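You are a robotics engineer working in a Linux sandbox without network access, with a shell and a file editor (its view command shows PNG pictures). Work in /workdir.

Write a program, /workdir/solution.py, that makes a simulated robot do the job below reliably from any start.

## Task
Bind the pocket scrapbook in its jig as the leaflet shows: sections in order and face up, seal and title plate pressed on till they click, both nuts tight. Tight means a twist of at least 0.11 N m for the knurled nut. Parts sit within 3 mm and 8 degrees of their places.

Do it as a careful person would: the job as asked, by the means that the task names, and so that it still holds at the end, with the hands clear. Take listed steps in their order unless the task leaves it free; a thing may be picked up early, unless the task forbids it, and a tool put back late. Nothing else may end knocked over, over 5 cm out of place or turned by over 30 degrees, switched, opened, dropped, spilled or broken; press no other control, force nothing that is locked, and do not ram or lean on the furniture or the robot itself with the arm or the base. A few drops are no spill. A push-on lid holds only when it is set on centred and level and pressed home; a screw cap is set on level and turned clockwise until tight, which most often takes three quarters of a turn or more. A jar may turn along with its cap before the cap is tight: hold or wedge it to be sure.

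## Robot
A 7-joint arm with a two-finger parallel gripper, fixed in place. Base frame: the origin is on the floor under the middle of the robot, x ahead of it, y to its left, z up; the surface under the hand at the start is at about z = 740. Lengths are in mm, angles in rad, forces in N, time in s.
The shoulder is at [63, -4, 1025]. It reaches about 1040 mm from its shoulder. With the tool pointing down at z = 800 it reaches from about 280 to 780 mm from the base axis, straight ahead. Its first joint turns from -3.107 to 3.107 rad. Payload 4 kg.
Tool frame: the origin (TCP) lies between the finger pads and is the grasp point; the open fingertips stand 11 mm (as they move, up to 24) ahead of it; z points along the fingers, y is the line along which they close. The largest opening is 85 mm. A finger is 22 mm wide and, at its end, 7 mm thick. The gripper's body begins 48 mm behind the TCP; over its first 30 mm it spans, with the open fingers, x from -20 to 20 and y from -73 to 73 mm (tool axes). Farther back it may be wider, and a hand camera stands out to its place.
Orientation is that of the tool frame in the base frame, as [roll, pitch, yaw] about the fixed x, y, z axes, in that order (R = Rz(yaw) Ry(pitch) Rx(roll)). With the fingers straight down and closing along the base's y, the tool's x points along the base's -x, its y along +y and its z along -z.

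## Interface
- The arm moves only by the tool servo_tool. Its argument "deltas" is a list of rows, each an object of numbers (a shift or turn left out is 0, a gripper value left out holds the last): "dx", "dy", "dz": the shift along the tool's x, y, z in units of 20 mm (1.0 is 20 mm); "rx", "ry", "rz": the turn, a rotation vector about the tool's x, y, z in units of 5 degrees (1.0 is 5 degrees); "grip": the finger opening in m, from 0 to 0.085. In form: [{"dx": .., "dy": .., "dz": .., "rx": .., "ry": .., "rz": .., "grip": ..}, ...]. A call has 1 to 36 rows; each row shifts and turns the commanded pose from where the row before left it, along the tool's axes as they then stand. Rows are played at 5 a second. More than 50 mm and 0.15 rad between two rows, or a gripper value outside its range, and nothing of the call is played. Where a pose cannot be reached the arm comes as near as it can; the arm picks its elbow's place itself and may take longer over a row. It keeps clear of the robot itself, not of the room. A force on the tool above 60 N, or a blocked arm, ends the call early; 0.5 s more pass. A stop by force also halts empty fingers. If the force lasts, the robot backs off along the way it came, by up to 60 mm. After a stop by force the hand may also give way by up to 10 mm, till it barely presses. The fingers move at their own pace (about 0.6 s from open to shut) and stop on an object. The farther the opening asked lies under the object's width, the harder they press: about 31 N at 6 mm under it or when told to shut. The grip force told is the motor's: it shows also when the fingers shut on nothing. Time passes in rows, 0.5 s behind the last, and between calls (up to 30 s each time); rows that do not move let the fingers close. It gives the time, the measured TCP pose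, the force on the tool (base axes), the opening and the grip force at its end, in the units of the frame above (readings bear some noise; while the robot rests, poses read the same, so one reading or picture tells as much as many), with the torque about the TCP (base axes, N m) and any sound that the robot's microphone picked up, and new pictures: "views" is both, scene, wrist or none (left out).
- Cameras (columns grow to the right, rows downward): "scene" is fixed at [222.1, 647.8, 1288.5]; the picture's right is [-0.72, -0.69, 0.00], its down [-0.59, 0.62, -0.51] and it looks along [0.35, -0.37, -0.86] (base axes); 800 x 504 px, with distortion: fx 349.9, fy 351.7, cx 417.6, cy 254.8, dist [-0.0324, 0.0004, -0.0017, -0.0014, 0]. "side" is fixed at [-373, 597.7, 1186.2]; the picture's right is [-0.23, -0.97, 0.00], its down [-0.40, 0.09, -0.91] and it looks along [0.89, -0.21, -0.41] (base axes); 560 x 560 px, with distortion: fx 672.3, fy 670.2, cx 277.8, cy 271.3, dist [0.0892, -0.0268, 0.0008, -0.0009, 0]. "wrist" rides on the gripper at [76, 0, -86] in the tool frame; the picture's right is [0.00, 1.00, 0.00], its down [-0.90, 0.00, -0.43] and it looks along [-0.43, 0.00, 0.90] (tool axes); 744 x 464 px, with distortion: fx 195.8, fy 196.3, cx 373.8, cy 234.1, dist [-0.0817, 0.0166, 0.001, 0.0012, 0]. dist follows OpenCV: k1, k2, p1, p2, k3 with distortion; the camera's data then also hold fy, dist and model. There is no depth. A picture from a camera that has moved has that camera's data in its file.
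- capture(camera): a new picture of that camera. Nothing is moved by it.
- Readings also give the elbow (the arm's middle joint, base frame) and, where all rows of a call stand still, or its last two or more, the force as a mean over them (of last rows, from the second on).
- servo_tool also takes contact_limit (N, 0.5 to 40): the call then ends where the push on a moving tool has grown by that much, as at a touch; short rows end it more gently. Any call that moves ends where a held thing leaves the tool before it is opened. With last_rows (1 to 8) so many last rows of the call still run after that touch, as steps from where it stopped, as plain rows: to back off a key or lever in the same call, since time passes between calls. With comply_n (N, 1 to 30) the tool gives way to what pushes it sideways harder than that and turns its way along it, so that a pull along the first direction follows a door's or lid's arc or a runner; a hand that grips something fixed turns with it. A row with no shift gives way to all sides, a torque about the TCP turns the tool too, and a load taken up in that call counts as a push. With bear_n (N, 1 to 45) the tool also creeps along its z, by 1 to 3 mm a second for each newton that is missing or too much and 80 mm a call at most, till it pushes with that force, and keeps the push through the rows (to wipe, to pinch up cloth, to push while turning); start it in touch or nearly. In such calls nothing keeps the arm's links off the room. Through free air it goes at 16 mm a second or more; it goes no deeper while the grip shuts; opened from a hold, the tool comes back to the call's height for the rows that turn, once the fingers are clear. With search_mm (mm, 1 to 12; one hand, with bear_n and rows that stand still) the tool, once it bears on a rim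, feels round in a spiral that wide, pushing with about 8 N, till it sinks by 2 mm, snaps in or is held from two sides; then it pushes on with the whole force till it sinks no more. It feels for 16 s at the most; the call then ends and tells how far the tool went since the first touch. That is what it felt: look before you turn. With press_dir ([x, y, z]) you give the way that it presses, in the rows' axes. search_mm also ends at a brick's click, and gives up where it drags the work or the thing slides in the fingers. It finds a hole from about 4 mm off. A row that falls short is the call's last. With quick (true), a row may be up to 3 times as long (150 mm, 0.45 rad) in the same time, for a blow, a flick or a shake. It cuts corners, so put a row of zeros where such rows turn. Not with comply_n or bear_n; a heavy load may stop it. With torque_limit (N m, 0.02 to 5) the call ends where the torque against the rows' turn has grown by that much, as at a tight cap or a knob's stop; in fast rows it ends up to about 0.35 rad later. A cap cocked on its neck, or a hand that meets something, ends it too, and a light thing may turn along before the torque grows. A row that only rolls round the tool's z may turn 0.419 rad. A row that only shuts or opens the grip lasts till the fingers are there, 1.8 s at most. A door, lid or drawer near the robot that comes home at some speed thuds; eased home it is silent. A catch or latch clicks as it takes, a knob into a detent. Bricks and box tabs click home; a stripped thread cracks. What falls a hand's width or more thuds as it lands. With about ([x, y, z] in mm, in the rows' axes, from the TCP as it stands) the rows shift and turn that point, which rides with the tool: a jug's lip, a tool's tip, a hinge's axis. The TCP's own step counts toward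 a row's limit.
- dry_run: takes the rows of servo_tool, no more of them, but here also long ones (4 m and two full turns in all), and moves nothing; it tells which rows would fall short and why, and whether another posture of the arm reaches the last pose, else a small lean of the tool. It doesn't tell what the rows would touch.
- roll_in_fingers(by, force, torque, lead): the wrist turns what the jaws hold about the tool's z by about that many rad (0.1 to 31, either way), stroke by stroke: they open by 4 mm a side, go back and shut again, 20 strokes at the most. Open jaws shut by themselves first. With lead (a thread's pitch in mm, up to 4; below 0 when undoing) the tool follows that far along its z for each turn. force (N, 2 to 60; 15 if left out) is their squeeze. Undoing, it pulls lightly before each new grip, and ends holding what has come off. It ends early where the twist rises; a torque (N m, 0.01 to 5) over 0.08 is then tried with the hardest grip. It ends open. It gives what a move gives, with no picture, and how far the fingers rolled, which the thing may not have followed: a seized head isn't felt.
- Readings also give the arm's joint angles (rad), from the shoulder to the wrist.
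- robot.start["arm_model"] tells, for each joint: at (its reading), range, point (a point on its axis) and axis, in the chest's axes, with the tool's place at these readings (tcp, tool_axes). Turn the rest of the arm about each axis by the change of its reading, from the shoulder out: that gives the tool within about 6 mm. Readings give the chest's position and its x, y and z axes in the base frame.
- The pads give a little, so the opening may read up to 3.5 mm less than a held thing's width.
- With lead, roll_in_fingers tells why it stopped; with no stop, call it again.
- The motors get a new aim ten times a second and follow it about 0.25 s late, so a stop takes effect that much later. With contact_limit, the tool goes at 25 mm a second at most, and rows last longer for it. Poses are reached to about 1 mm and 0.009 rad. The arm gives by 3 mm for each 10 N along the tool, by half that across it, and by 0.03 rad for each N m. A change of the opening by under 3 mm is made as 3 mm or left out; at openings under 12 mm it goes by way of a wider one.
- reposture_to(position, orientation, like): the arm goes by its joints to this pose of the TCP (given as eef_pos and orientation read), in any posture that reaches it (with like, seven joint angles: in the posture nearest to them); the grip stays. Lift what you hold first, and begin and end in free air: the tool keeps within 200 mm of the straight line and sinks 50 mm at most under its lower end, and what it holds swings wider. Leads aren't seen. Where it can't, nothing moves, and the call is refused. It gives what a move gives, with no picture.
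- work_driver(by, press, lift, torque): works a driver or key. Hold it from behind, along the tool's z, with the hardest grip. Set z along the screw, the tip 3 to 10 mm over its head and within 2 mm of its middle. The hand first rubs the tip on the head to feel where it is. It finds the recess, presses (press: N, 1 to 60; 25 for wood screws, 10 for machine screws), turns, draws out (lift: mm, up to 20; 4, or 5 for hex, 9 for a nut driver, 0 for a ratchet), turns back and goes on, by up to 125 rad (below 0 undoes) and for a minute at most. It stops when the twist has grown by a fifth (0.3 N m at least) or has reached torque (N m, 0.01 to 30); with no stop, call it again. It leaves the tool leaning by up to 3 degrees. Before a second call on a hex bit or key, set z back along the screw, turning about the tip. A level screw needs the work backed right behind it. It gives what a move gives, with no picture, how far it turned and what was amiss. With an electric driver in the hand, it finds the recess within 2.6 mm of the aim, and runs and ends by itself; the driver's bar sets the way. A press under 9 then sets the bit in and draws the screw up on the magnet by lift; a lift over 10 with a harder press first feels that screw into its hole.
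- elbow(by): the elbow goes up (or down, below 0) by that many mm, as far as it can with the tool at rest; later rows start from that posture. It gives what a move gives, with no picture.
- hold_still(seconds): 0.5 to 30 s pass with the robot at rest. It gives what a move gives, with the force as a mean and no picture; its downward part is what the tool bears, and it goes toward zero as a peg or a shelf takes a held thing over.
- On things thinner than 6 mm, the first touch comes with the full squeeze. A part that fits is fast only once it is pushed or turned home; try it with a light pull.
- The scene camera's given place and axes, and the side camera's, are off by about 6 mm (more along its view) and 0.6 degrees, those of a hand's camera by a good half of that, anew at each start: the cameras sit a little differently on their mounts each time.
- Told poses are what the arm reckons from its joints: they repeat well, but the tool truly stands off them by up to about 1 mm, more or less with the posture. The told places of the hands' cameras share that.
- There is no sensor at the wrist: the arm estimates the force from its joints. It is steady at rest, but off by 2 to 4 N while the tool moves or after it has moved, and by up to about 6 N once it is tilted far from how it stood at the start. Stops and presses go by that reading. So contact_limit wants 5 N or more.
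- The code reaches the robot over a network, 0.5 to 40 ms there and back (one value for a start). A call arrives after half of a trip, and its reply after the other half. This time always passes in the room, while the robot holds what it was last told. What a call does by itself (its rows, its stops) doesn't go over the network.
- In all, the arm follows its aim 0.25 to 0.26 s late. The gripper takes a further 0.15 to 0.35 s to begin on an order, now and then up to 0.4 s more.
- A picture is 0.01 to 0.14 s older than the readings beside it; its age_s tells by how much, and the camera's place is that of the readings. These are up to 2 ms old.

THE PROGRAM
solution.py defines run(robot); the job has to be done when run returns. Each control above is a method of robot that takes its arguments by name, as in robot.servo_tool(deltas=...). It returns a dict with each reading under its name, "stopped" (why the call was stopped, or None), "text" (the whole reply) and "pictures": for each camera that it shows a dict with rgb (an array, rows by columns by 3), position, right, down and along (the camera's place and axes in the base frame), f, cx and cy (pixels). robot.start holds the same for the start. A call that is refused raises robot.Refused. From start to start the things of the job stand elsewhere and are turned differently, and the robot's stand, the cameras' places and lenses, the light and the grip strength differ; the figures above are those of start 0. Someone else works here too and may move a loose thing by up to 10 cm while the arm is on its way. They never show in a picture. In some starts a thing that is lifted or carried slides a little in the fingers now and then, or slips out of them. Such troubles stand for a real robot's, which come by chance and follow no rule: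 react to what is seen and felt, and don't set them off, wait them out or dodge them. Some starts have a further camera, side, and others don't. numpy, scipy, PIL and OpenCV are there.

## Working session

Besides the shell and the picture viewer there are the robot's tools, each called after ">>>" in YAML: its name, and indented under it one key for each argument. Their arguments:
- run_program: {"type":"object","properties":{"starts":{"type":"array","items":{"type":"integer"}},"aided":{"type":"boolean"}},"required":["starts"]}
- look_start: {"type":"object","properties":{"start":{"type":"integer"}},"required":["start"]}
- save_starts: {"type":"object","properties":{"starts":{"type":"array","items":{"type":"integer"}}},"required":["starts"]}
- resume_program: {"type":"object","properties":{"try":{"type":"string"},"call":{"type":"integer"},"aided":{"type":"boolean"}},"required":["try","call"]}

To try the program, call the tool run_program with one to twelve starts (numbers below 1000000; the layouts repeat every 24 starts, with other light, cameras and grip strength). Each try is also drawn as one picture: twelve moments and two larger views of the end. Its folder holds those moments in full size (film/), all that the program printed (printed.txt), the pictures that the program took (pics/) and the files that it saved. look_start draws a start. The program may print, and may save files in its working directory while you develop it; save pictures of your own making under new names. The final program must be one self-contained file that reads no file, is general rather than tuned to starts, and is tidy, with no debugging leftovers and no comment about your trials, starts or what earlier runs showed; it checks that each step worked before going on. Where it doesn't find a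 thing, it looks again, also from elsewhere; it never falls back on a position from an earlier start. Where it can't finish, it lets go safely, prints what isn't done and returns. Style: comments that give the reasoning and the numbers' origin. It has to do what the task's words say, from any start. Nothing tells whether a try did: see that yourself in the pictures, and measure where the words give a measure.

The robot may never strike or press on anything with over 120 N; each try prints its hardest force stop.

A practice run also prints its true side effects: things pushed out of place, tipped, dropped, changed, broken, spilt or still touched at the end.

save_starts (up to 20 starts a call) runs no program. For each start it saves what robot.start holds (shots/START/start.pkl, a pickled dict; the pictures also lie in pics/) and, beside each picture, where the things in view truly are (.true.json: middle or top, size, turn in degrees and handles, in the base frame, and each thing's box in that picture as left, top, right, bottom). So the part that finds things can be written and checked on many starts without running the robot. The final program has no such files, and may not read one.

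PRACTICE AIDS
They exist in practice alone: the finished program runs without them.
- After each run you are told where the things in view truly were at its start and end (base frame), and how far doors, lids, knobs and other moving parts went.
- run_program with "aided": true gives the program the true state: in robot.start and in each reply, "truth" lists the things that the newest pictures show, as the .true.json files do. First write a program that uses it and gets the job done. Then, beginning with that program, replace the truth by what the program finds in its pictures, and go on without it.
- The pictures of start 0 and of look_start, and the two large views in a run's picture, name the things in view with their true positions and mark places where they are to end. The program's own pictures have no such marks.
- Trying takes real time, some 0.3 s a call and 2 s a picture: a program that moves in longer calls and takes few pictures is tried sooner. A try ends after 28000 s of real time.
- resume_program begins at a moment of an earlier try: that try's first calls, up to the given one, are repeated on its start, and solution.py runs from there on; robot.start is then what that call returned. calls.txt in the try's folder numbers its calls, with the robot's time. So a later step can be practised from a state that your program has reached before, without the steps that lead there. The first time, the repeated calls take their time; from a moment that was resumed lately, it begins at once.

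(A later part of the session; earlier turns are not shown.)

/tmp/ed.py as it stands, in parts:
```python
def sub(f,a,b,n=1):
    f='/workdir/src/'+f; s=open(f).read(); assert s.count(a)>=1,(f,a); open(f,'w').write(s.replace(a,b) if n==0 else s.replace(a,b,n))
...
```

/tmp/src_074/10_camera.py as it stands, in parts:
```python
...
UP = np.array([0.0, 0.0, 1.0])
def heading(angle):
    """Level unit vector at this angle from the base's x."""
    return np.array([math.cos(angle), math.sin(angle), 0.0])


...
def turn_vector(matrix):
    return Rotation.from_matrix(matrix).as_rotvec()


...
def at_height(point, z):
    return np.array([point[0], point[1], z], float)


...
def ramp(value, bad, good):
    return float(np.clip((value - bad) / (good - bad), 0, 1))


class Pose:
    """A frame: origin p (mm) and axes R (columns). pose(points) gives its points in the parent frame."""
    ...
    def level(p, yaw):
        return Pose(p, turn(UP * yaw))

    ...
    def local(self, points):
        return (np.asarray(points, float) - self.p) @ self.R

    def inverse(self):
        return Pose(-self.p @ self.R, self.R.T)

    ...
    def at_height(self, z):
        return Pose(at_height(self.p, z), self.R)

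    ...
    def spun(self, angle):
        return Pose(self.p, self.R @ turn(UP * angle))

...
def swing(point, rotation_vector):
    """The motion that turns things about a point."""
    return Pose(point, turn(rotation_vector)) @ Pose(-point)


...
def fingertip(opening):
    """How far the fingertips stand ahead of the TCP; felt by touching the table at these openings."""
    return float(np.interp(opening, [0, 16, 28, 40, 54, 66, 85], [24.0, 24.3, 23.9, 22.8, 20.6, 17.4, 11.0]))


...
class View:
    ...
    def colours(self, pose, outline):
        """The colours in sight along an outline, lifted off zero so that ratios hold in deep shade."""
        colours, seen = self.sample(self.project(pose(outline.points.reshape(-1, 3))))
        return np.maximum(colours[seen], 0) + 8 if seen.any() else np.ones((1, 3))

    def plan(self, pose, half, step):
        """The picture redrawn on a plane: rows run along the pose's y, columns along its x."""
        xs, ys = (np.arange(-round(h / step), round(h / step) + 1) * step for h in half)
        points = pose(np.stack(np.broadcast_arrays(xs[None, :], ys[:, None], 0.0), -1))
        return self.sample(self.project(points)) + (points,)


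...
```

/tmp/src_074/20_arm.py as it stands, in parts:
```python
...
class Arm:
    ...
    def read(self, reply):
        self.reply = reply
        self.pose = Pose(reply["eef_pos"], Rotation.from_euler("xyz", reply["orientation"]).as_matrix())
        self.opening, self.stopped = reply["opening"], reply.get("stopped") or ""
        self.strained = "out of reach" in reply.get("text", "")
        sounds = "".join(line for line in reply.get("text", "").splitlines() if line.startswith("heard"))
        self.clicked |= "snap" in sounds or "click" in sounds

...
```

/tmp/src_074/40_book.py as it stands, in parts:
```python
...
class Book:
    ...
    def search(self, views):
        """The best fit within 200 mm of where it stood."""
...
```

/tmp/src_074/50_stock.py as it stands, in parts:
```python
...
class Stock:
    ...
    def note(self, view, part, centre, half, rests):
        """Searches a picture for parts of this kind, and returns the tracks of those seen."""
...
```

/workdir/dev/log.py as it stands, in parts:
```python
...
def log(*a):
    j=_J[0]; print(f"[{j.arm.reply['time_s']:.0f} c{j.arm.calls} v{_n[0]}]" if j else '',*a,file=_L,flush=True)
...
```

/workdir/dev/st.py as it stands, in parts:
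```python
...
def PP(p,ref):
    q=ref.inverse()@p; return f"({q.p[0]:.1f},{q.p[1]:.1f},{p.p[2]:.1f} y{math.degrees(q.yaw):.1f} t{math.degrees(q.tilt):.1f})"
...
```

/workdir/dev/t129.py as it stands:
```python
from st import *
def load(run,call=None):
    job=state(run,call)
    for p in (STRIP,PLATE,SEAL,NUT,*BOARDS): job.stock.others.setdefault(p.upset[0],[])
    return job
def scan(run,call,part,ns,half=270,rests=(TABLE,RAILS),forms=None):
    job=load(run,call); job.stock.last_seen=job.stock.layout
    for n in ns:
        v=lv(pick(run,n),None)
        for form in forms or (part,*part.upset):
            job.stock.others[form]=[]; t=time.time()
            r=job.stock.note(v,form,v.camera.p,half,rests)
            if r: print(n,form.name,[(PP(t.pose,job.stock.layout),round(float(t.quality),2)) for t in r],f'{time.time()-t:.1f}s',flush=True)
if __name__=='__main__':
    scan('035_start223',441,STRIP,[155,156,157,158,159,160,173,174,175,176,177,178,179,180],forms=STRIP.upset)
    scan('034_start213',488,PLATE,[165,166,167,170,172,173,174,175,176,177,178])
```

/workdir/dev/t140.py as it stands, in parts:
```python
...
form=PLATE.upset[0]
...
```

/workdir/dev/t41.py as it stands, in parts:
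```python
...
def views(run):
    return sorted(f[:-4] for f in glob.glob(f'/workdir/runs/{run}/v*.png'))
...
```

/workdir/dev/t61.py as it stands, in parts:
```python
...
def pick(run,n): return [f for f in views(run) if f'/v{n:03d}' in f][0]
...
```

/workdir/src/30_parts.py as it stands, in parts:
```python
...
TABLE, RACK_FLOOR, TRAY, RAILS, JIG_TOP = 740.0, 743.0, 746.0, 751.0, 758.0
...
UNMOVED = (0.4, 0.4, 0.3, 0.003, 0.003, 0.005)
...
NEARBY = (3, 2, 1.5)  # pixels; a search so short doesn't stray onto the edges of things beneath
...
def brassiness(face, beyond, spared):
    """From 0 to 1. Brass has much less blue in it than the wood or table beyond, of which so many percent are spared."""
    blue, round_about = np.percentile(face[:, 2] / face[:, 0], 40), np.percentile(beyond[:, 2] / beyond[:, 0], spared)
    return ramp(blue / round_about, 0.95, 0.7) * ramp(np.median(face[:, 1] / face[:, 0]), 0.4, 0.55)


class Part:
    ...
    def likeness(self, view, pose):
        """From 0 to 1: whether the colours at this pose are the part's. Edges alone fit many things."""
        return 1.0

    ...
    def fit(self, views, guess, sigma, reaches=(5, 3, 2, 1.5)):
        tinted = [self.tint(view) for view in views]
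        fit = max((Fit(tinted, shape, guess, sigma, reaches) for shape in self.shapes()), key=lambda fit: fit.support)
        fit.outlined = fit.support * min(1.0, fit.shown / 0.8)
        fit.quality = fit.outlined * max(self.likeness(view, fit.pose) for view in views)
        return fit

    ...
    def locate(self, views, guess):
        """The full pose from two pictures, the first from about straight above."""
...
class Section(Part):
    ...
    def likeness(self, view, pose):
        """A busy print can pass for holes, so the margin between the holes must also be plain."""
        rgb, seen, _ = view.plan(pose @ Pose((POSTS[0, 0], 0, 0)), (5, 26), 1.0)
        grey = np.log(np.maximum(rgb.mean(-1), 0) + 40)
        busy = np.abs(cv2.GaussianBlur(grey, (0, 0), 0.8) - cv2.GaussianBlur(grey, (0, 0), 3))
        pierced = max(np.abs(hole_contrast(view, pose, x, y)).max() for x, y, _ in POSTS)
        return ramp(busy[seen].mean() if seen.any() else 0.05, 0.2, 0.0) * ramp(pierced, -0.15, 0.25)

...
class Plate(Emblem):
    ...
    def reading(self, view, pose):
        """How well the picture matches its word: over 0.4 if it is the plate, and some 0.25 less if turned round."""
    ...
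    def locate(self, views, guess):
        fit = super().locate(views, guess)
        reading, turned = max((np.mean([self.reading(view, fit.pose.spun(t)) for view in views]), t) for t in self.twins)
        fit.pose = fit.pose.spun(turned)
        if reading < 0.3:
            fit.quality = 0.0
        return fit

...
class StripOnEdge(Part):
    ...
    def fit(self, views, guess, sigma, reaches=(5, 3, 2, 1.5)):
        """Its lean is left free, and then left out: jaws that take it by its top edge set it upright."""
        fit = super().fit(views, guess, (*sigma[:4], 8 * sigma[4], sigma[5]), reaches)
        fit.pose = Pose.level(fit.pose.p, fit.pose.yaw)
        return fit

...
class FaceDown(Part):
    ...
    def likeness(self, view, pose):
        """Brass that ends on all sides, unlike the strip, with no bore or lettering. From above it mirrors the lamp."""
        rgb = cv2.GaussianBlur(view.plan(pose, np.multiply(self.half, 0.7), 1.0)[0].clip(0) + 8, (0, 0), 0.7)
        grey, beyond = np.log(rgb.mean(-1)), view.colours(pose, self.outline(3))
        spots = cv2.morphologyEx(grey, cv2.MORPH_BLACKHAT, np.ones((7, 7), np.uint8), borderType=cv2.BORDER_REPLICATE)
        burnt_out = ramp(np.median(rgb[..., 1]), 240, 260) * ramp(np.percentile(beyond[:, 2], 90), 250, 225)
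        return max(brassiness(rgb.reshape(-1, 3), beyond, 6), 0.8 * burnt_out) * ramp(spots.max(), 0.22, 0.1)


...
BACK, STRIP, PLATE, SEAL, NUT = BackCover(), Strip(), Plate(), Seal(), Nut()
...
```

View /workdir/view/a.png

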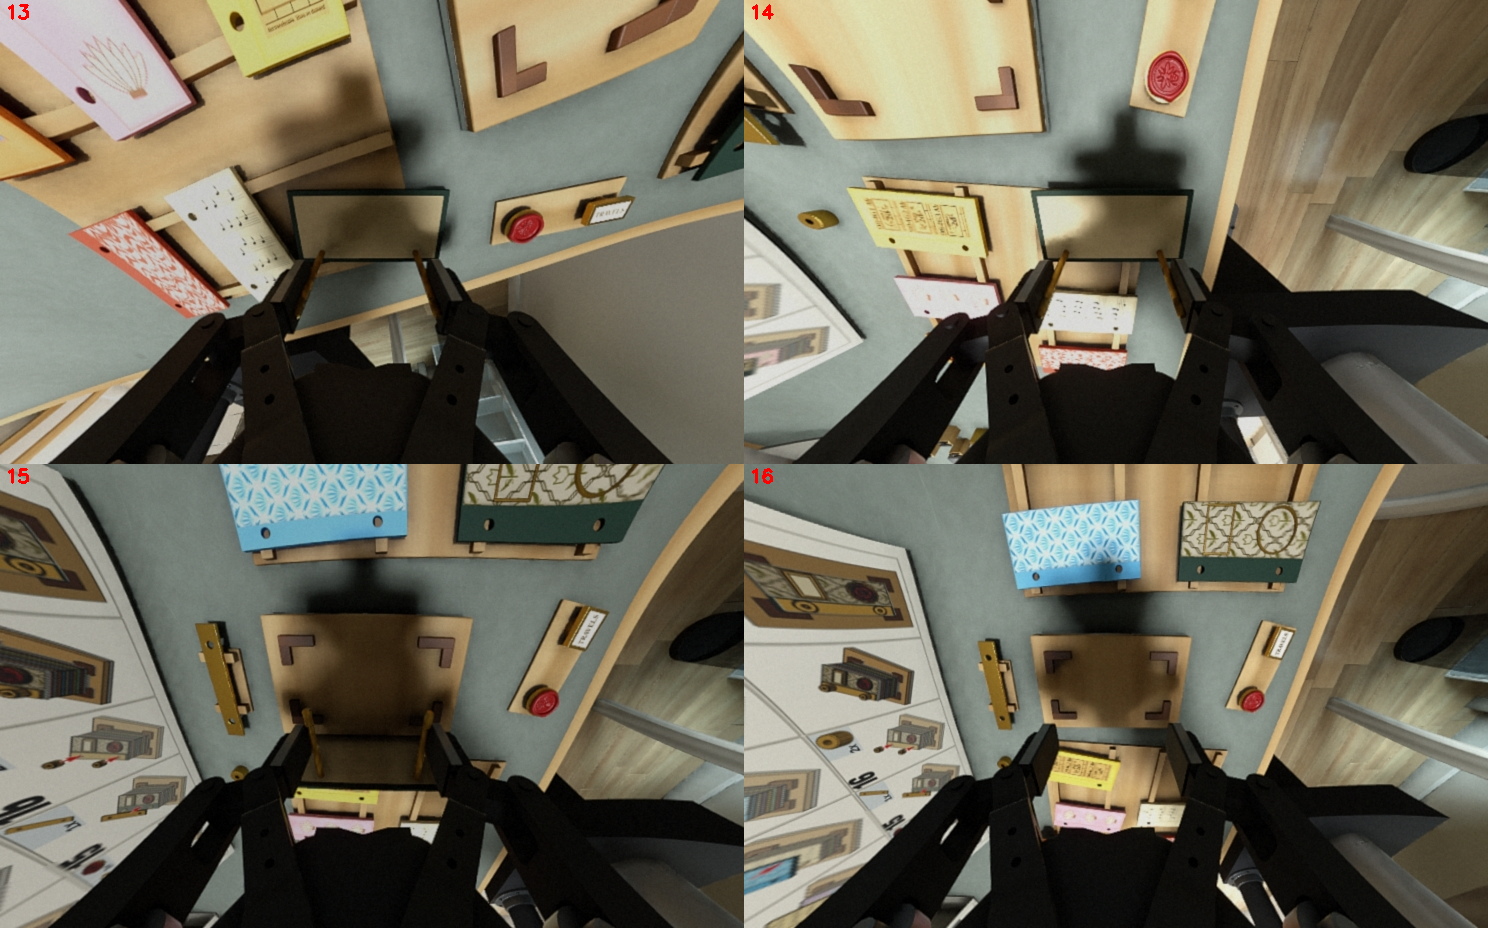

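```bash
cd /workdir; cat > /tmp/e1.py <<'E'
import sys; sys.path.insert(0,'/tmp')
from ed import *
sub('30_parts.py','''        spots = cv2.morphologyEx(grey, cv2.MORPH_BLACKHAT, np.ones((7, 7), np.uint8), borderType=cv2.BORDER_REPLICATE)
''','''        spots = np.minimum(grey[:-8], grey[8:]) - grey[4:-4]  # darker than 4 mm to both sides, unlike a shadow's edge
''')
sub('30_parts.py','ramp(spots.max(), 0.22, 0.1)','ramp(spots.max(), 0.2, 0.08)')
E
python /tmp/e1.py; bash dev/build.sh dev/log.py; cd dev; sed -i 's/rough = cv2.morph.*/rough = (np.minimum(grey[:-8], grey[8:]) - grey[4:-4]).max()/' t140.py; python t140.py | cut -c1-100
cat > t142.py <<'E'
from t129 import *
import random
def old(self, view, pose):
    rgb = cv2.GaussianBlur(view.plan(pose, np.multiply(self.half, 0.7), 1.0)[0].clip(0) + 8, (0, 0), 0.7)
    grey = np.log(rgb.mean(-1))
    rough = np.abs(grey - cv2.GaussianBlur(grey, (0, 0), 2)).max()
    return brassiness(rgb.reshape(-1, 3), view.colours(pose, self.outline(3)), 6) * ramp(rough, 0.3, 0.15)
part=(PLATE,SEAL)[int(sys.argv[1])]; form=part.upset[0]; tot=0
for s in (286,288,290,291,292,293,294,296):
    run=f'074_start{s}'
    L=open(f'/workdir/runs/{run}/log.txt').read()
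    call=int(re.search(r'c(\d+) v\d+\] == thread road',L)[1])
    job=load(run,call); job.stock.last_seen=job.stock.layout
    vs=[f for f in views(run) if 'survey' in f]
    for f in vs[:4]+vs[-1:]+vs[6:9:2]:
        v=lv(f,None); job.stock.others[form]=[]; tot+=1
        for t in job.stock.note(v,form,v.camera.p,270,(TABLE,RAILS)):
            print(s,f[-20:],form.name,PP(t.pose,job.stock.layout),round(float(t.quality),2),'new',round(form.likeness(v,t.pose),2),'old',round(old(form,v,t.pose),2),flush=True)
print(tot)
E
(time python t142.py 0) > /tmp/o0 2>&1 & (time python t142.py 1) > /tmp/o1 2>&1; wait; cat /tmp/o0 /tmp/o1 | head -60
```

```text
2803 solution.py
136 sup 0.93 shown 1.0 like 0.8 0.8 rough 0.01 face [260. 262. 262.] blue 1.01 round 0.71 g/r 1.01 (
137 sup 0.82 shown 1.0 like 1.0 1.0 rough 0.0 face [256. 261. 171.] blue 0.63 round 0.92 g/r 1.01 (3
138 sup 0.86 shown 1.0 like 1.0 1.0 rough 0.04 face [64. 42. 15.] blue 0.23 round 0.82 g/r 0.68 (37.
139 sup 0.92 shown 1.0 like 0.8 0.8 rough -0.02 face [262. 260. 170.] blue 0.55 round 0.51 g/r 0.99 
140 sup 0.89 shown 1.0 like 0.73 0.81 rough 0.11 face [49. 33. 13.] blue 0.25 round 0.81 g/r 0.67 (3
141 sup 0.98 shown 1.0 like 0.8 0.8 rough 0.01 face [262. 262. 261.] blue 1.0 round 0.89 g/r 1.0 (36
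142 sup 0.98 shown 1.0 like 1.0 1.0 rough -0.03 face [150. 115.  44.] blue 0.28 round 0.76 g/r 0.76 
143 sup 0.0 shown 0.0 like 0.0 0.0 rough 0.45 face [25. 25. 22.] blue 0.86 round 1.0 g/r 0.97 (36.3,
144 sup 0.91 shown 1.0 like 1.0 1.0 rough 0.03 face [174. 136.  55.] blue 0.31 round 0.49 g/r 0.78 (
145 sup 0.88 shown 1.0 like 0.35 0.38 rough 0.16 face [56. 38. 14.] blue 0.24 round 0.78 g/r 0.68 (3
146 sup 0.88 shown 1.0 like 0.8 0.8 rough 0.0 face [262. 261. 226.] blue 0.72 round 0.76 g/r 1.0 (36
147 sup 0.88 shown 1.0 like 0.41 0.49 rough 0.15 face [84. 59. 19.] blue 0.25 round 0.83 g/r 0.69 (3
148 sup 0.98 shown 1.0 like 1.0 1.0 rough 0.03 face [173. 137.  56.] blue 0.32 round 0.74 g/r 0.8 (3
149 sup 0.96 shown 1.0 like 1.0 1.0 rough 0.04 face [103.  75.  26.] blue 0.25 round 0.5 g/r 0.72 (3
150 sup 0.89 shown 1.0 like 1.0 0.8 rough 0.04 face [145. 110.  41.] blue 0.28 round 0.75 g/r 0.76 (
151 sup 0.87 shown 1.0 like 1.0 1.0 rough -0.02 face [114.  85.  32.] blue 0.29 round 0.82 g/r 0.75 
152 sup 0.94 shown 1.0 like 1.0 1.0 rough -0.03 face [130.  98.  37.] blue 0.28 round 0.81 g/r 0.75 
153 sup 0.92 shown 0.48 like 0.15 0.0 rough 0.03 face [133. 100.  40.] blue 0.3 round 0.32 g/r 0.75 
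154 sup 0.94 shown 1.0 like 1.0 0.76 rough 0.02 face [143. 108.  39.] blue 0.27 round 0.75 g/r 0.75 
155 sup 0.8 shown 1.0 like 1.0 1.0 rough 0.02 face [215. 173.  74.] blue 0.34 round 0.94 g/r 0.8 (36
156 sup 0.96 shown 1.0 like 0.8 0.8 rough 0.01 face [262. 262. 262.] blue 1.0 round 0.78 g/r 1.0 (36
157 sup 0.75 shown 1.0 like 1.0 1.0 rough 0.01 face [225. 180.  78.] blue 0.35 round 0.59 g/r 0.8 (3
158 sup 0.97 shown 1.0 like 0.0 0.28 rough 0.04 face [153. 117.  46.] blue 0.3 round 0.26 g/r 0.77 (
159 sup 0.94 shown 1.0 like 0.27 1.0 rough 0.02 face [162. 124.  49.] blue 0.3 round 0.34 g/r 0.77 (
160 sup 0.9 shown 1.0 like 1.0 1.0 rough 0.02 face [173. 136.  56.] blue 0.32 round 0.78 g/r 0.79 (3
161 sup 0.92 shown 0.78 like 1.0 1.0 rough 0.02 face [147. 112.  42.] blue 0.28 round 0.86 g/r 0.76 
294 4/v019_survey_boards overturned title plate (37.2,-175.4,745.0 y13.7 t0.0) 0.77 new 0.8 old 0.0
294 4/v024_survey_boards overturned title plate (25.8,-159.2,755.9 y11.6 t0.0) 0.64 new 0.8 old 0.0
56

real	1m45.166s
user	1m43.549s
sys	0m1.218s
56

real	0m22.753s
user	0m21.303s
sys	0m1.009s
```

```bash
cd /workdir/dev; cat > t143.py <<'E'
from t129 import *
run='074_start289'
D=[json.loads(l) for l in open(f'/workdir/runs/{run}/data.jsonl')]
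h=[d for d in D if d['kind']=='held'][0]
v0=lv(pick(run,13),None); v=lv(pick(run,15),None)
seen=v0.tool.inverse()@Pose(np.array(h['p']),np.array(h['R']))
before=v.tool@seen; pads=seen.local((0,0,fingertip(BACK.width)-8)); print(pads)
for dz in (0,-6,-12,-18):
  for a in np.arange(0,1.6,0.1):
    g=before@Pose(dz*UP); p=pads-dz*UP
    g=g@swing(p,a*heading(math.pi/2))
    f=BACK.fit([v],g,(3,1,1,0.015,0.05,0.03),NEARBY); d=before.inverse()@f.pose
    if f.support>0.35: print(dz,round(a,2),round(f.support,2),round(f.shown,2),np.degrees(turn_vector(d.R)).round(1),(f.pose.inverse()@v.tool)((0,0,fingertip(BACK.width)-8)).round(1))
E
python t143.py; cat ../src/57_grasp.py
```

```text
[-19.59  -0.87  32.9 ]
0 1.3 0.36 0.51 [-2.1 76.7 -1. ] [-20.7  -2.6  31.8]
0 1.4 0.58 0.53 [-3.9 79.9 -0.9] [-19.7  -2.7  35.3]
0 1.5 0.71 0.56 [-0.9 87.7 -1.2] [-22.1  -1.8  32.6]
-6 1.3 0.58 0.58 [-1.8 77.5 -1.1] [-20.8  -2.4  40. ]
-6 1.4 0.76 0.61 [-1.3 86.1 -1.2] [-24.1  -1.3  36.4]
-6 1.5 0.47 0.58 [-2.3 82.5 -0.4] [-17.3  -3.2  40.6]
-12 1.2 0.38 0.62 [-2.3 70.   2.3] [-19.1  -2.4  44. ]
-12 1.3 0.57 0.6 [-1.9 75.7 -1. ] [-21.   -2.3  43.2]
-12 1.4 0.45 0.61 [-0.8 84.5  0.4] [-23.3  -1.2  43.3]
-12 1.5 0.36 0.61 [ 0.2 89.6 -0.8] [-23.1  -1.4  42.9]
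-18 1.2 0.52 0.67 [-2.3 73.3 -0.8] [-21.5  -1.9  48.2]
-18 1.3 0.5 0.67 [-1.1 76.5 -0.9] [-20.7  -2.1  48.3]
-18 1.4 0.35 0.7 [-1.8 82.3 -0.9] [-22.2  -1.8  49.6]


# ---------------------------------------------------------------- choosing a grasp

FINGER_HALF = 11.0
PITCHES = either_way(3, 6, *range(10, 51, 5))
LEAST_COVER = 1.2  # mm of a part's edge that the pads need


@functools.cache
def hand_points(opening):
    """Points all over the hand, a few mm apart, in the tool frame: gripper, camera housing and wrist."""
    wrist = np.array([48 * heading(k * math.pi / 4) + z * UP for k in range(8) for z in (-110, -310)])
    hulls = hand_hulls(opening) + [box_corners((50, 100), (-25, 25), (-75, -130)), wrist]
    points = np.vstack([(hull[:, None] * share + hull * (1 - share)).reshape(-1, 3)
                        for hull in hulls for share in np.linspace(0, 0.5, 5)])
    return np.vstack([*hulls, points[np.unique(np.round(points / 4), axis=0, return_index=True)[1]]])


@functools.cache
def tip_points(opening):
    across = np.array([0, 4, 7.5]) + opening / 2
    return box_corners(np.linspace(-FINGER_HALF, FINGER_HALF, 7), np.r_[across, -across], (fingertip(opening),))


class Relief:
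    """A map of the heights round a point: all that is known to lie there but the part at that point, widened by a cell."""

    CELL, CELLS = 1.5, 170

    def __init__(self, stock, centre):
        steps = np.arange(-self.CELLS, self.CELLS + 1) * self.CELL
        points = box_corners(steps + centre[0], steps + centre[1], (JIG_TOP,))
        tops = [stock.book.height_at(points)]
        tops += [box_height(pose, half, points) for pose, half in stock.blocks(centre)
                 if level_gap(pose.p, centre) < 260 + max(half)]
        self.heights = cv2.dilate(np.maximum(np.max(tops, 0), TABLE).reshape(len(steps), -1), np.ones((3, 3)))
        self.corner = points[0, :2]

    def at(self, points):
        cells = np.clip(np.round((points[..., :2] - self.corner) / self.CELL).astype(int), 0, 2 * self.CELLS)
        return self.heights[cells[..., 0], cells[..., 1]]

    def depth(self, points):
        """How deep (mm) the deepest of these points lies in something; below 0 if all are clear."""
        return (self.at(points) - points[..., 2]).max()

    def settled(self, part, pose, inset):
        """The pose that a part sinks to: on the plane, lowest at its middle, that clears all under it but its rim."""
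        under = pose(part.underside(inset))
        rows = np.c_[np.ones(len(under)), under[:, :2] - under[:, :2].mean(0)]
        z, *slope = linprog((1, 0, 0), -rows, -self.at(under), bounds=(None, None)).x
        lean = unit(np.array([slope[1], -slope[0], 0])) * math.atan(math.hypot(*slope))
        sunk = Pose(at_height(pose.p, z + part.thick), turn(lean) @ turn(UP * pose.yaw))
        return sunk if sunk.p[2] < pose.p[2] + 2 else pose

    def slide(self, part, pose, way, inset):
        """The poses that a part takes every 5 mm as it is drawn this way, up to where it would bump into something."""
        pose = self.settled(part, pose, inset)
        for _ in range(30):
            under, after = pose(part.underside(inset)), self.settled(part, pose.shifted(5 * way), inset)
            bumps = (self.at(under + 7 * way) > np.maximum(self.at(under), under[:, 2]) + 2).any()
            if bumps or after.p[2] > pose.p[2] + 0.3:
                return
            yield (pose := after)


class Grasp:
    """A way to hold a part. tool is the tool's pose in the part's frame.

    A pitch (about the line on which the jaws close) or a roll leans the hand back toward the robot, for parts
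    that an upright hand can't reach, or away from what a part leans on.
    """

    def __init__(self, part, side, pitch, roll, shift, slack):
        pitched = downward(side) @ turn((0, math.radians(pitch), 0))
        R = pitched @ turn((math.radians(roll), 0, 0))
        higher, corner = part.width / 2 * abs(R[2, 1]), FINGER_HALF * abs(pitched[2, 0])
        depth = max(part.thick - part.tips, higher + 4 - part.stands)
        # Leaning fingers meet the part with their lowest corner, so they go on till that is at its middle.
        tip = np.array([*part.grip_at, -depth]) + shift * heading(side) + FINGER_HALF * at_height(pitched[:, 2], 0)
        self.part, self.side = part, side
        self.width = part.width * math.cos(math.radians(roll))
        self.opening = min(round(self.width + 2 * slack), 85)
        self.tool = Pose(tip - R[:, 2] * fingertip(self.width), R)
        self.way_out = UP - 0.5 * at_height(pitched[:, 2], 0) + math.tan(math.radians(roll)) * pitched[:, 1]
        self.cover = part.stands + depth - higher + 0.75 * corner  # how much of the edge the higher pad has
        self.stroke = part.stands + depth + higher + corner  # from where the lower one clears the part
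        self.room = 0.0  # under the fingertips, once they are shut
        self.upright = abs(pitch) <= part.most_pitch and abs(roll) <= part.most_roll and abs(shift) <= part.most_shift
        self.back = self.upright * (64 if part.small else 35)  # mm; this starts the camera more nearly over the part

    def over(self, pose, height=0.0, back=0.0):
        """The tool's pose on its way in to a part at pose."""
        return pose @ self.tool.shifted(height * self.way_out - back * heading(self.side))

    def way_in(self, pose):
        """Poses down a slope and then straight down, so near together that no corner of the book fits between them."""
        slope = [self.over(pose, 30 + share * (50 if self.part.small else 45), share * self.back)
                 for share in np.linspace(1, 0, 7)]
        return slope + [self.over(pose, height) for height in (18, 10, 4, 0)]

    def keep_clear(self, pose, relief):
        """Takes the part higher up where the fingertips would meet something."""
        tips = self.over(pose)(np.vstack([tip_points(self.opening), tip_points(round(self.width))]))
        room = -relief.depth(tips)
        if self.part.small:  # whatever it lies on is likely to be wider
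            room = min(room, pose.local(tips)[:, 2].min() + self.part.thick)
        lift = max(0.5 - room, 0.0)
        self.tool, self.cover, self.room = self.tool.shifted(lift * UP), self.cover - lift, room + lift

    def spin_for(self, seat):
        """The seat, turned as the part allows, that suits the wrist best; None if the hand can't get there."""
        seats = [seat.spun(spin) for spin in self.part.spins]
        seats = [s for s in seats if self.upright and in_reach(self.over(s)) and in_reach(self.over(s, 50))]
        return min(seats, key=lambda s: abs(stance(self.over(s))[0]), default=None)


def crowding(tools, opening, point, stock, headroom=15.0):
    """How far (mm) the hand stands out of the space known to be free, when it works at this point."""
    points, at = hand_points(opening), stock.layout.local(point)
    hand = np.vstack([stock.layout.local(tool(points)) for tool in tools])
    height = hand[:, 2] + JIG_TOP - TABLE
    beside = np.abs(hand[:, 0]).max() - max(FREE_SIDE, abs(at[0]) + 25)
    behind = (hand[:, 1] - 0.5 * height).max() - max(FREE_BACK, at[1] + 15)
    low = RAILS + headroom - TABLE - height[np.tile(points[:, 2] < -40, len(tools))].min()  # the body over the racks
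    return max(beside, 0) + max(behind, 0) + 10 * max(low, 0)


def choose_grasp(part, pose, stock, relief, failed=(), most=150.0):
    """The easiest grasp on a part at pose, best one that can take it straight to the book; None if there is none.

    Costs are in degrees of pitch, up to most. failed holds tool poses and openings that came to nothing.
    """
    rolls = [roll for roll in part.rolls if abs(roll) <= part.most_level_roll + math.degrees(pose.tilt)]
    choices = [(abs(pitch) + 3 * abs(roll) + shift ** 2 / 100 + 3 * (part.slack - slack), side, pitch, roll, shift, slack)
               for side, pitch, roll, shift, slack
               in itertools.product(part.sides, PITCHES, rolls, part.shifts, (part.slack, 2.5))]
    chosen, least = None, most
    for cost, *choice in sorted(choices):
        if cost >= least:
            break
        grasp = Grasp(part, *choice)
        if not in_reach(grasp.over(pose)):
            continue
        grasp.keep_clear(pose, relief)
        tool = grasp.over(pose)
        if grasp.cover < LEAST_COVER + 0.5 or not in_reach(grasp.over(pose, 25)):
            continue
        cost += abs(stance(tool)[0]) + 15 * max(3.8 - grasp.cover, 0)
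        cost += 25 * (grasp.spin_for(stock.book.seat(part)) is None)  # it would have to be set down and taken again
        for other, opening in failed:  # with the hand turned half round, the fingers come to the same places
            apart = level_gap(tool.p, other.p) / 20 + np.linalg.norm(np.cross(tool.R[:, 1:].T, other.R[:, 1:].T))
            cost += ramp(apart + abs(opening - grasp.opening) / 8, 1, 0) * (20 + 5 * tool.R[:, 0] @ other.R[:, 0])
        for back, extra in ((grasp.back, 0), (0, 20)):
            if cost + extra < least:
                grasp.back = back
                way = grasp.way_in(pose)
                extra += crowding([way[0], way[-1]], grasp.opening, pose.p, stock)
                if cost + extra < least and all(relief.depth(step(hand_points(grasp.opening))) < 0.5 for step in way[::-1]):
                    chosen, least = grasp, cost + extra
                    break
    return chosen
```

```bash
cd /workdir/dev; cat > t144.py <<'E'
from t129 import *
def fix(v): return v
for run in ['038_start213','039_start213','040_start213','041_start213','042_start213','043_start218','044_start218','046_start218','048_start218']:
    D=[json.loads(l) for l in open(f'/workdir/runs/{run}/data.jsonl')]
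    M=[d for d in D if d['kind']=='measure' and d['part'] in('overturned title plate','overturned seal','title plate','seal')]
    for a,b in zip(M[::2],M[1::2]):
        vs=[lv(f'/workdir/runs/{run}/'+d['view'],None) for d in (a,b)]; pose=Pose(np.array(a['p']),np.array(a['R']))
        em=PLATE if 'plate' in a['part'] else SEAL
        print(run,a['part'],'q',round(a['q'],2),'faceup q',round(em.locate(vs,pose).quality,2),'like',[round(em.likeness(v,pose),2) for v in vs],'down',[round(em.upset[0].likeness(v,pose),2) for v in vs],*(['read',[round(max(PLATE.reading(v,pose.spun(t)) for t in PLATE.twins),2) for v in vs]] if em is PLATE else []))
run='074_start295'; job=load(run,378); lay=job.stock.layout
true=(lay@Pose.level((36.3,-120.8,0),math.radians(-.5))).at_height(745)
for a,b in ((138,139),(139,140),(145,146),(146,147),(136,137),(141,156)):
    vs=[lv(pick(run,n),None) for n in (a,b)]
    print(a,b,round(PLATE.locate(vs,true).quality,2),round(PLATE.upset[0].locate(vs,true).quality,2),[round(max(PLATE.reading(v,true.spun(t)) for t in PLATE.twins),2) for v in vs])
E
python t144.py 2>&1 | tail -50
cat > t145.py <<'E'
from t129 import *
n=0
for run in sorted(glob.glob('/workdir/runs/07[04]_start*'))+sorted(glob.glob('/workdir/runs/05[56]_start*')):
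    D=[json.loads(l) for l in open(f'{run}/data.jsonl')]
    for d in [d for d in D if d['kind']=='held' and d['part']=='back cover'][:2]:
        v=lv(f'{run}/'+d['view'],None); pose=Pose(np.array(d['p']),np.array(d['R']))
        pads=(pose.inverse()@v.tool)((0,0,fingertip(BACK.width)-8)); t=time.time()
        f0=BACK.fit([v],pose,UNMOVED,NEARBY)
        fs=[(BACK.fit([v],pose@swing(pads,a*heading(math.pi/2)),(3,1,1,0.015,0.05,0.03),NEARBY),a) for a in np.arange(0.25,2,0.1)]
        f,a=max(fs,key=lambda x:x[0].support); n+=1
        if f.support>f0.support-0.25: print(run[-12:],d['view'],round(f0.support,2),'swing',round(a,2),round(f.support,2),round(f.shown,2),round(time.time()-t,2))
print(n,round(time.time()-t,2))
E
python t145.py | tail -30
```

```text
040_start213 overturned title plate q 0.0 faceup q 0.0 like [0.49, 0.34] down [0.8, 0.5] read [np.float32(0.15), np.float32(0.23)]
040_start213 overturned title plate q 0.0 faceup q 0.0 like [0.48, 0.34] down [0.27, 0.8] read [np.float32(0.15), np.float32(0.21)]
040_start213 overturned title plate q 0.0 faceup q 0.0 like [0.48, 0.33] down [0.8, 0.8] read [np.float32(0.18), np.float32(0.2)]
040_start213 overturned title plate q 0.0 faceup q 0.0 like [0.47, 0.33] down [0.78, 0.8] read [np.float32(0.18), np.float32(0.23)]
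040_start213 overturned title plate q 0.0 faceup q 0.0 like [0.52, 0.31] down [0.8, 0.8] read [np.float32(0.14), np.float32(0.28)]
040_start213 overturned title plate q 0.0 faceup q 0.0 like [0.47, 0.34] down [0.8, 0.45] read [np.float32(0.17), np.float32(0.28)]
040_start213 overturned title plate q 0.0 faceup q 0.0 like [0.51, 0.34] down [0.8, 0.8] read [np.float32(0.17), np.float32(0.24)]
041_start213 overturned title plate q 0.0 faceup q 0.0 like [0.4, 0.33] down [0.8, 0.8] read [np.float32(0.19), np.float32(0.26)]
041_start213 overturned title plate q 0.0 faceup q 0.0 like [0.43, 0.33] down [0.8, 0.5] read [np.float32(0.17), np.float32(0.23)]
041_start213 overturned title plate q 0.0 faceup q 0.0 like [0.81, 0.28] down [0.58, 0.8] read [np.float32(0.07), np.float32(0.2)]
041_start213 overturned title plate q 0.0 faceup q 0.0 like [0.53, 0.33] down [0.8, 0.8] read [np.float32(0.17), np.float32(0.22)]
041_start213 overturned title plate q 0.0 faceup q 0.0 like [0.41, 0.33] down [0.38, 0.8] read [np.float32(0.18), np.float32(0.22)]
041_start213 overturned title plate q 0.0 faceup q 0.0 like [0.43, 0.32] down [0.38, 0.8] read [np.float32(0.19), np.float32(0.26)]
041_start213 overturned title plate q 0.0 faceup q 0.0 like [0.45, 0.3] down [0.8, 0.8] read [np.float32(0.18), np.float32(0.22)]
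041_start213 overturned title plate q 0.0 faceup q 0.0 like [0.43, 0.32] down [0.8, 0.8] read [np.float32(0.17), np.float32(0.24)]
041_start213 overturned title plate q 0.0 faceup q 0.0 like [0.39, 0.32] down [0.8, 0.8] read [np.float32(0.2), np.float32(0.24)]
042_start213 overturned title plate q 0.0 faceup q 0.0 like [0.48, 0.26] down [0.8, 0.8] read [np.float32(0.16), np.float32(0.23)]
042_start213 overturned title plate q 0.0 faceup q 0.0 like [0.48, 0.33] down [0.8, 0.8] read [np.float32(0.18), np.float32(0.27)]
042_start213 overturned title plate q 0.87 faceup q 0.0 like [0.0, 0.0] down [1.0, 1.0] read [np.float32(0.25), np.float32(0.28)]
042_start213 overturned title plate q 0.0 faceup q 0.0 like [0.35, 0.33] down [0.38, 0.8] read [np.float32(0.26), np.float32(0.21)]
042_start213 overturned title plate q 0.0 faceup q 0.0 like [0.33, 0.35] down [0.8, 0.8] read [np.float32(0.22), np.float32(0.21)]
042_start213 overturned title plate q 0.62 faceup q 0.0 like [0.16, 0.0] down [0.8, 0.86] read [np.float32(0.2), np.float32(0.27)]
042_start213 title plate q 0.88 faceup q 0.89 like [0.53, 1.0] down [0.0, 0.0] read [np.float32(0.53), np.float32(0.46)]
043_start218 seal q 0.67 faceup q 0.71 like [1.0, 1.0] down [0.0, 0.0]
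043_start218 overturned seal q 0.62 faceup q 0.0 like [0.0, 0.0] down [0.0, 1.0]
043_start218 seal q 0.39 faceup q 0.71 like [1.0, 1.0] down [0.0, 0.0]
043_start218 seal q 0.46 faceup q 0.84 like [1.0, 1.0] down [0.0, 0.0]
043_start218 seal q 0.49 faceup q 0.87 like [1.0, 1.0] down [0.0, 0.0]
043_start218 seal q 0.49 faceup q 0.84 like [1.0, 1.0] down [0.0, 0.0]
043_start218 seal q 0.45 faceup q 0.85 like [1.0, 1.0] down [0.0, 0.0]
043_start218 seal q 0.53 faceup q 0.78 like [1.0, 1.0] down [0.0, 0.0]
043_start218 seal q 0.52 faceup q 0.74 like [1.0, 1.0] down [0.0, 0.0]
043_start218 seal q 0.47 faceup q 0.85 like [1.0, 1.0] down [0.0, 0.0]
043_start218 seal q 0.39 faceup q 0.6 like [1.0, 0.0] down [0.0, 0.0]
043_start218 seal q 0.42 faceup q 0.79 like [1.0, 1.0] down [0.0, 0.0]
044_start218 seal q 0.72 faceup q 0.75 like [1.0, 1.0] down [0.0, 0.0]
044_start218 overturned seal q 0.76 faceup q 0.0 like [0.0, 0.0] down [0.34, 1.0]
044_start218 seal q 0.69 faceup q 0.84 like [1.0, 1.0] down [0.0, 0.0]
044_start218 seal q 0.46 faceup q 0.65 like [1.0, 1.0] down [0.0, 0.0]
046_start218 seal q 0.66 faceup q 0.76 like [1.0, 1.0] down [0.0, 0.0]
046_start218 overturned seal q 0.76 faceup q 0.0 like [0.0, 0.0] down [0.0, 0.91]
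048_start218 seal q 0.66 faceup q 0.74 like [1.0, 1.0] down [0.0, 0.0]
048_start218 overturned seal q 0.6 faceup q 0.0 like [0.0, 0.0] down [0.0, 1.0]
048_start218 seal q 0.65 faceup q 0.88 like [1.0, 1.0] down [0.0, 0.0]
138 139 0.0 0.91 [np.float32(0.14), np.float32(0.2)]
139 140 0.0 0.82 [np.float32(0.2), np.float32(0.21)]
145 146 0.0 0.75 [np.float32(0.31), np.float32(0.15)]
146 147 0.0 0.77 [np.float32(0.15), np.float32(0.14)]
136 137 0.0 0.87 [np.float32(0.23), np.float32(0.25)]
141 156 0.0 0.76 [np.float32(0.28), np.float32(0.22)]
074_start288 v015_offer 0.44 swing 1.65 0.28 0.58 0.17
95 0.18
```

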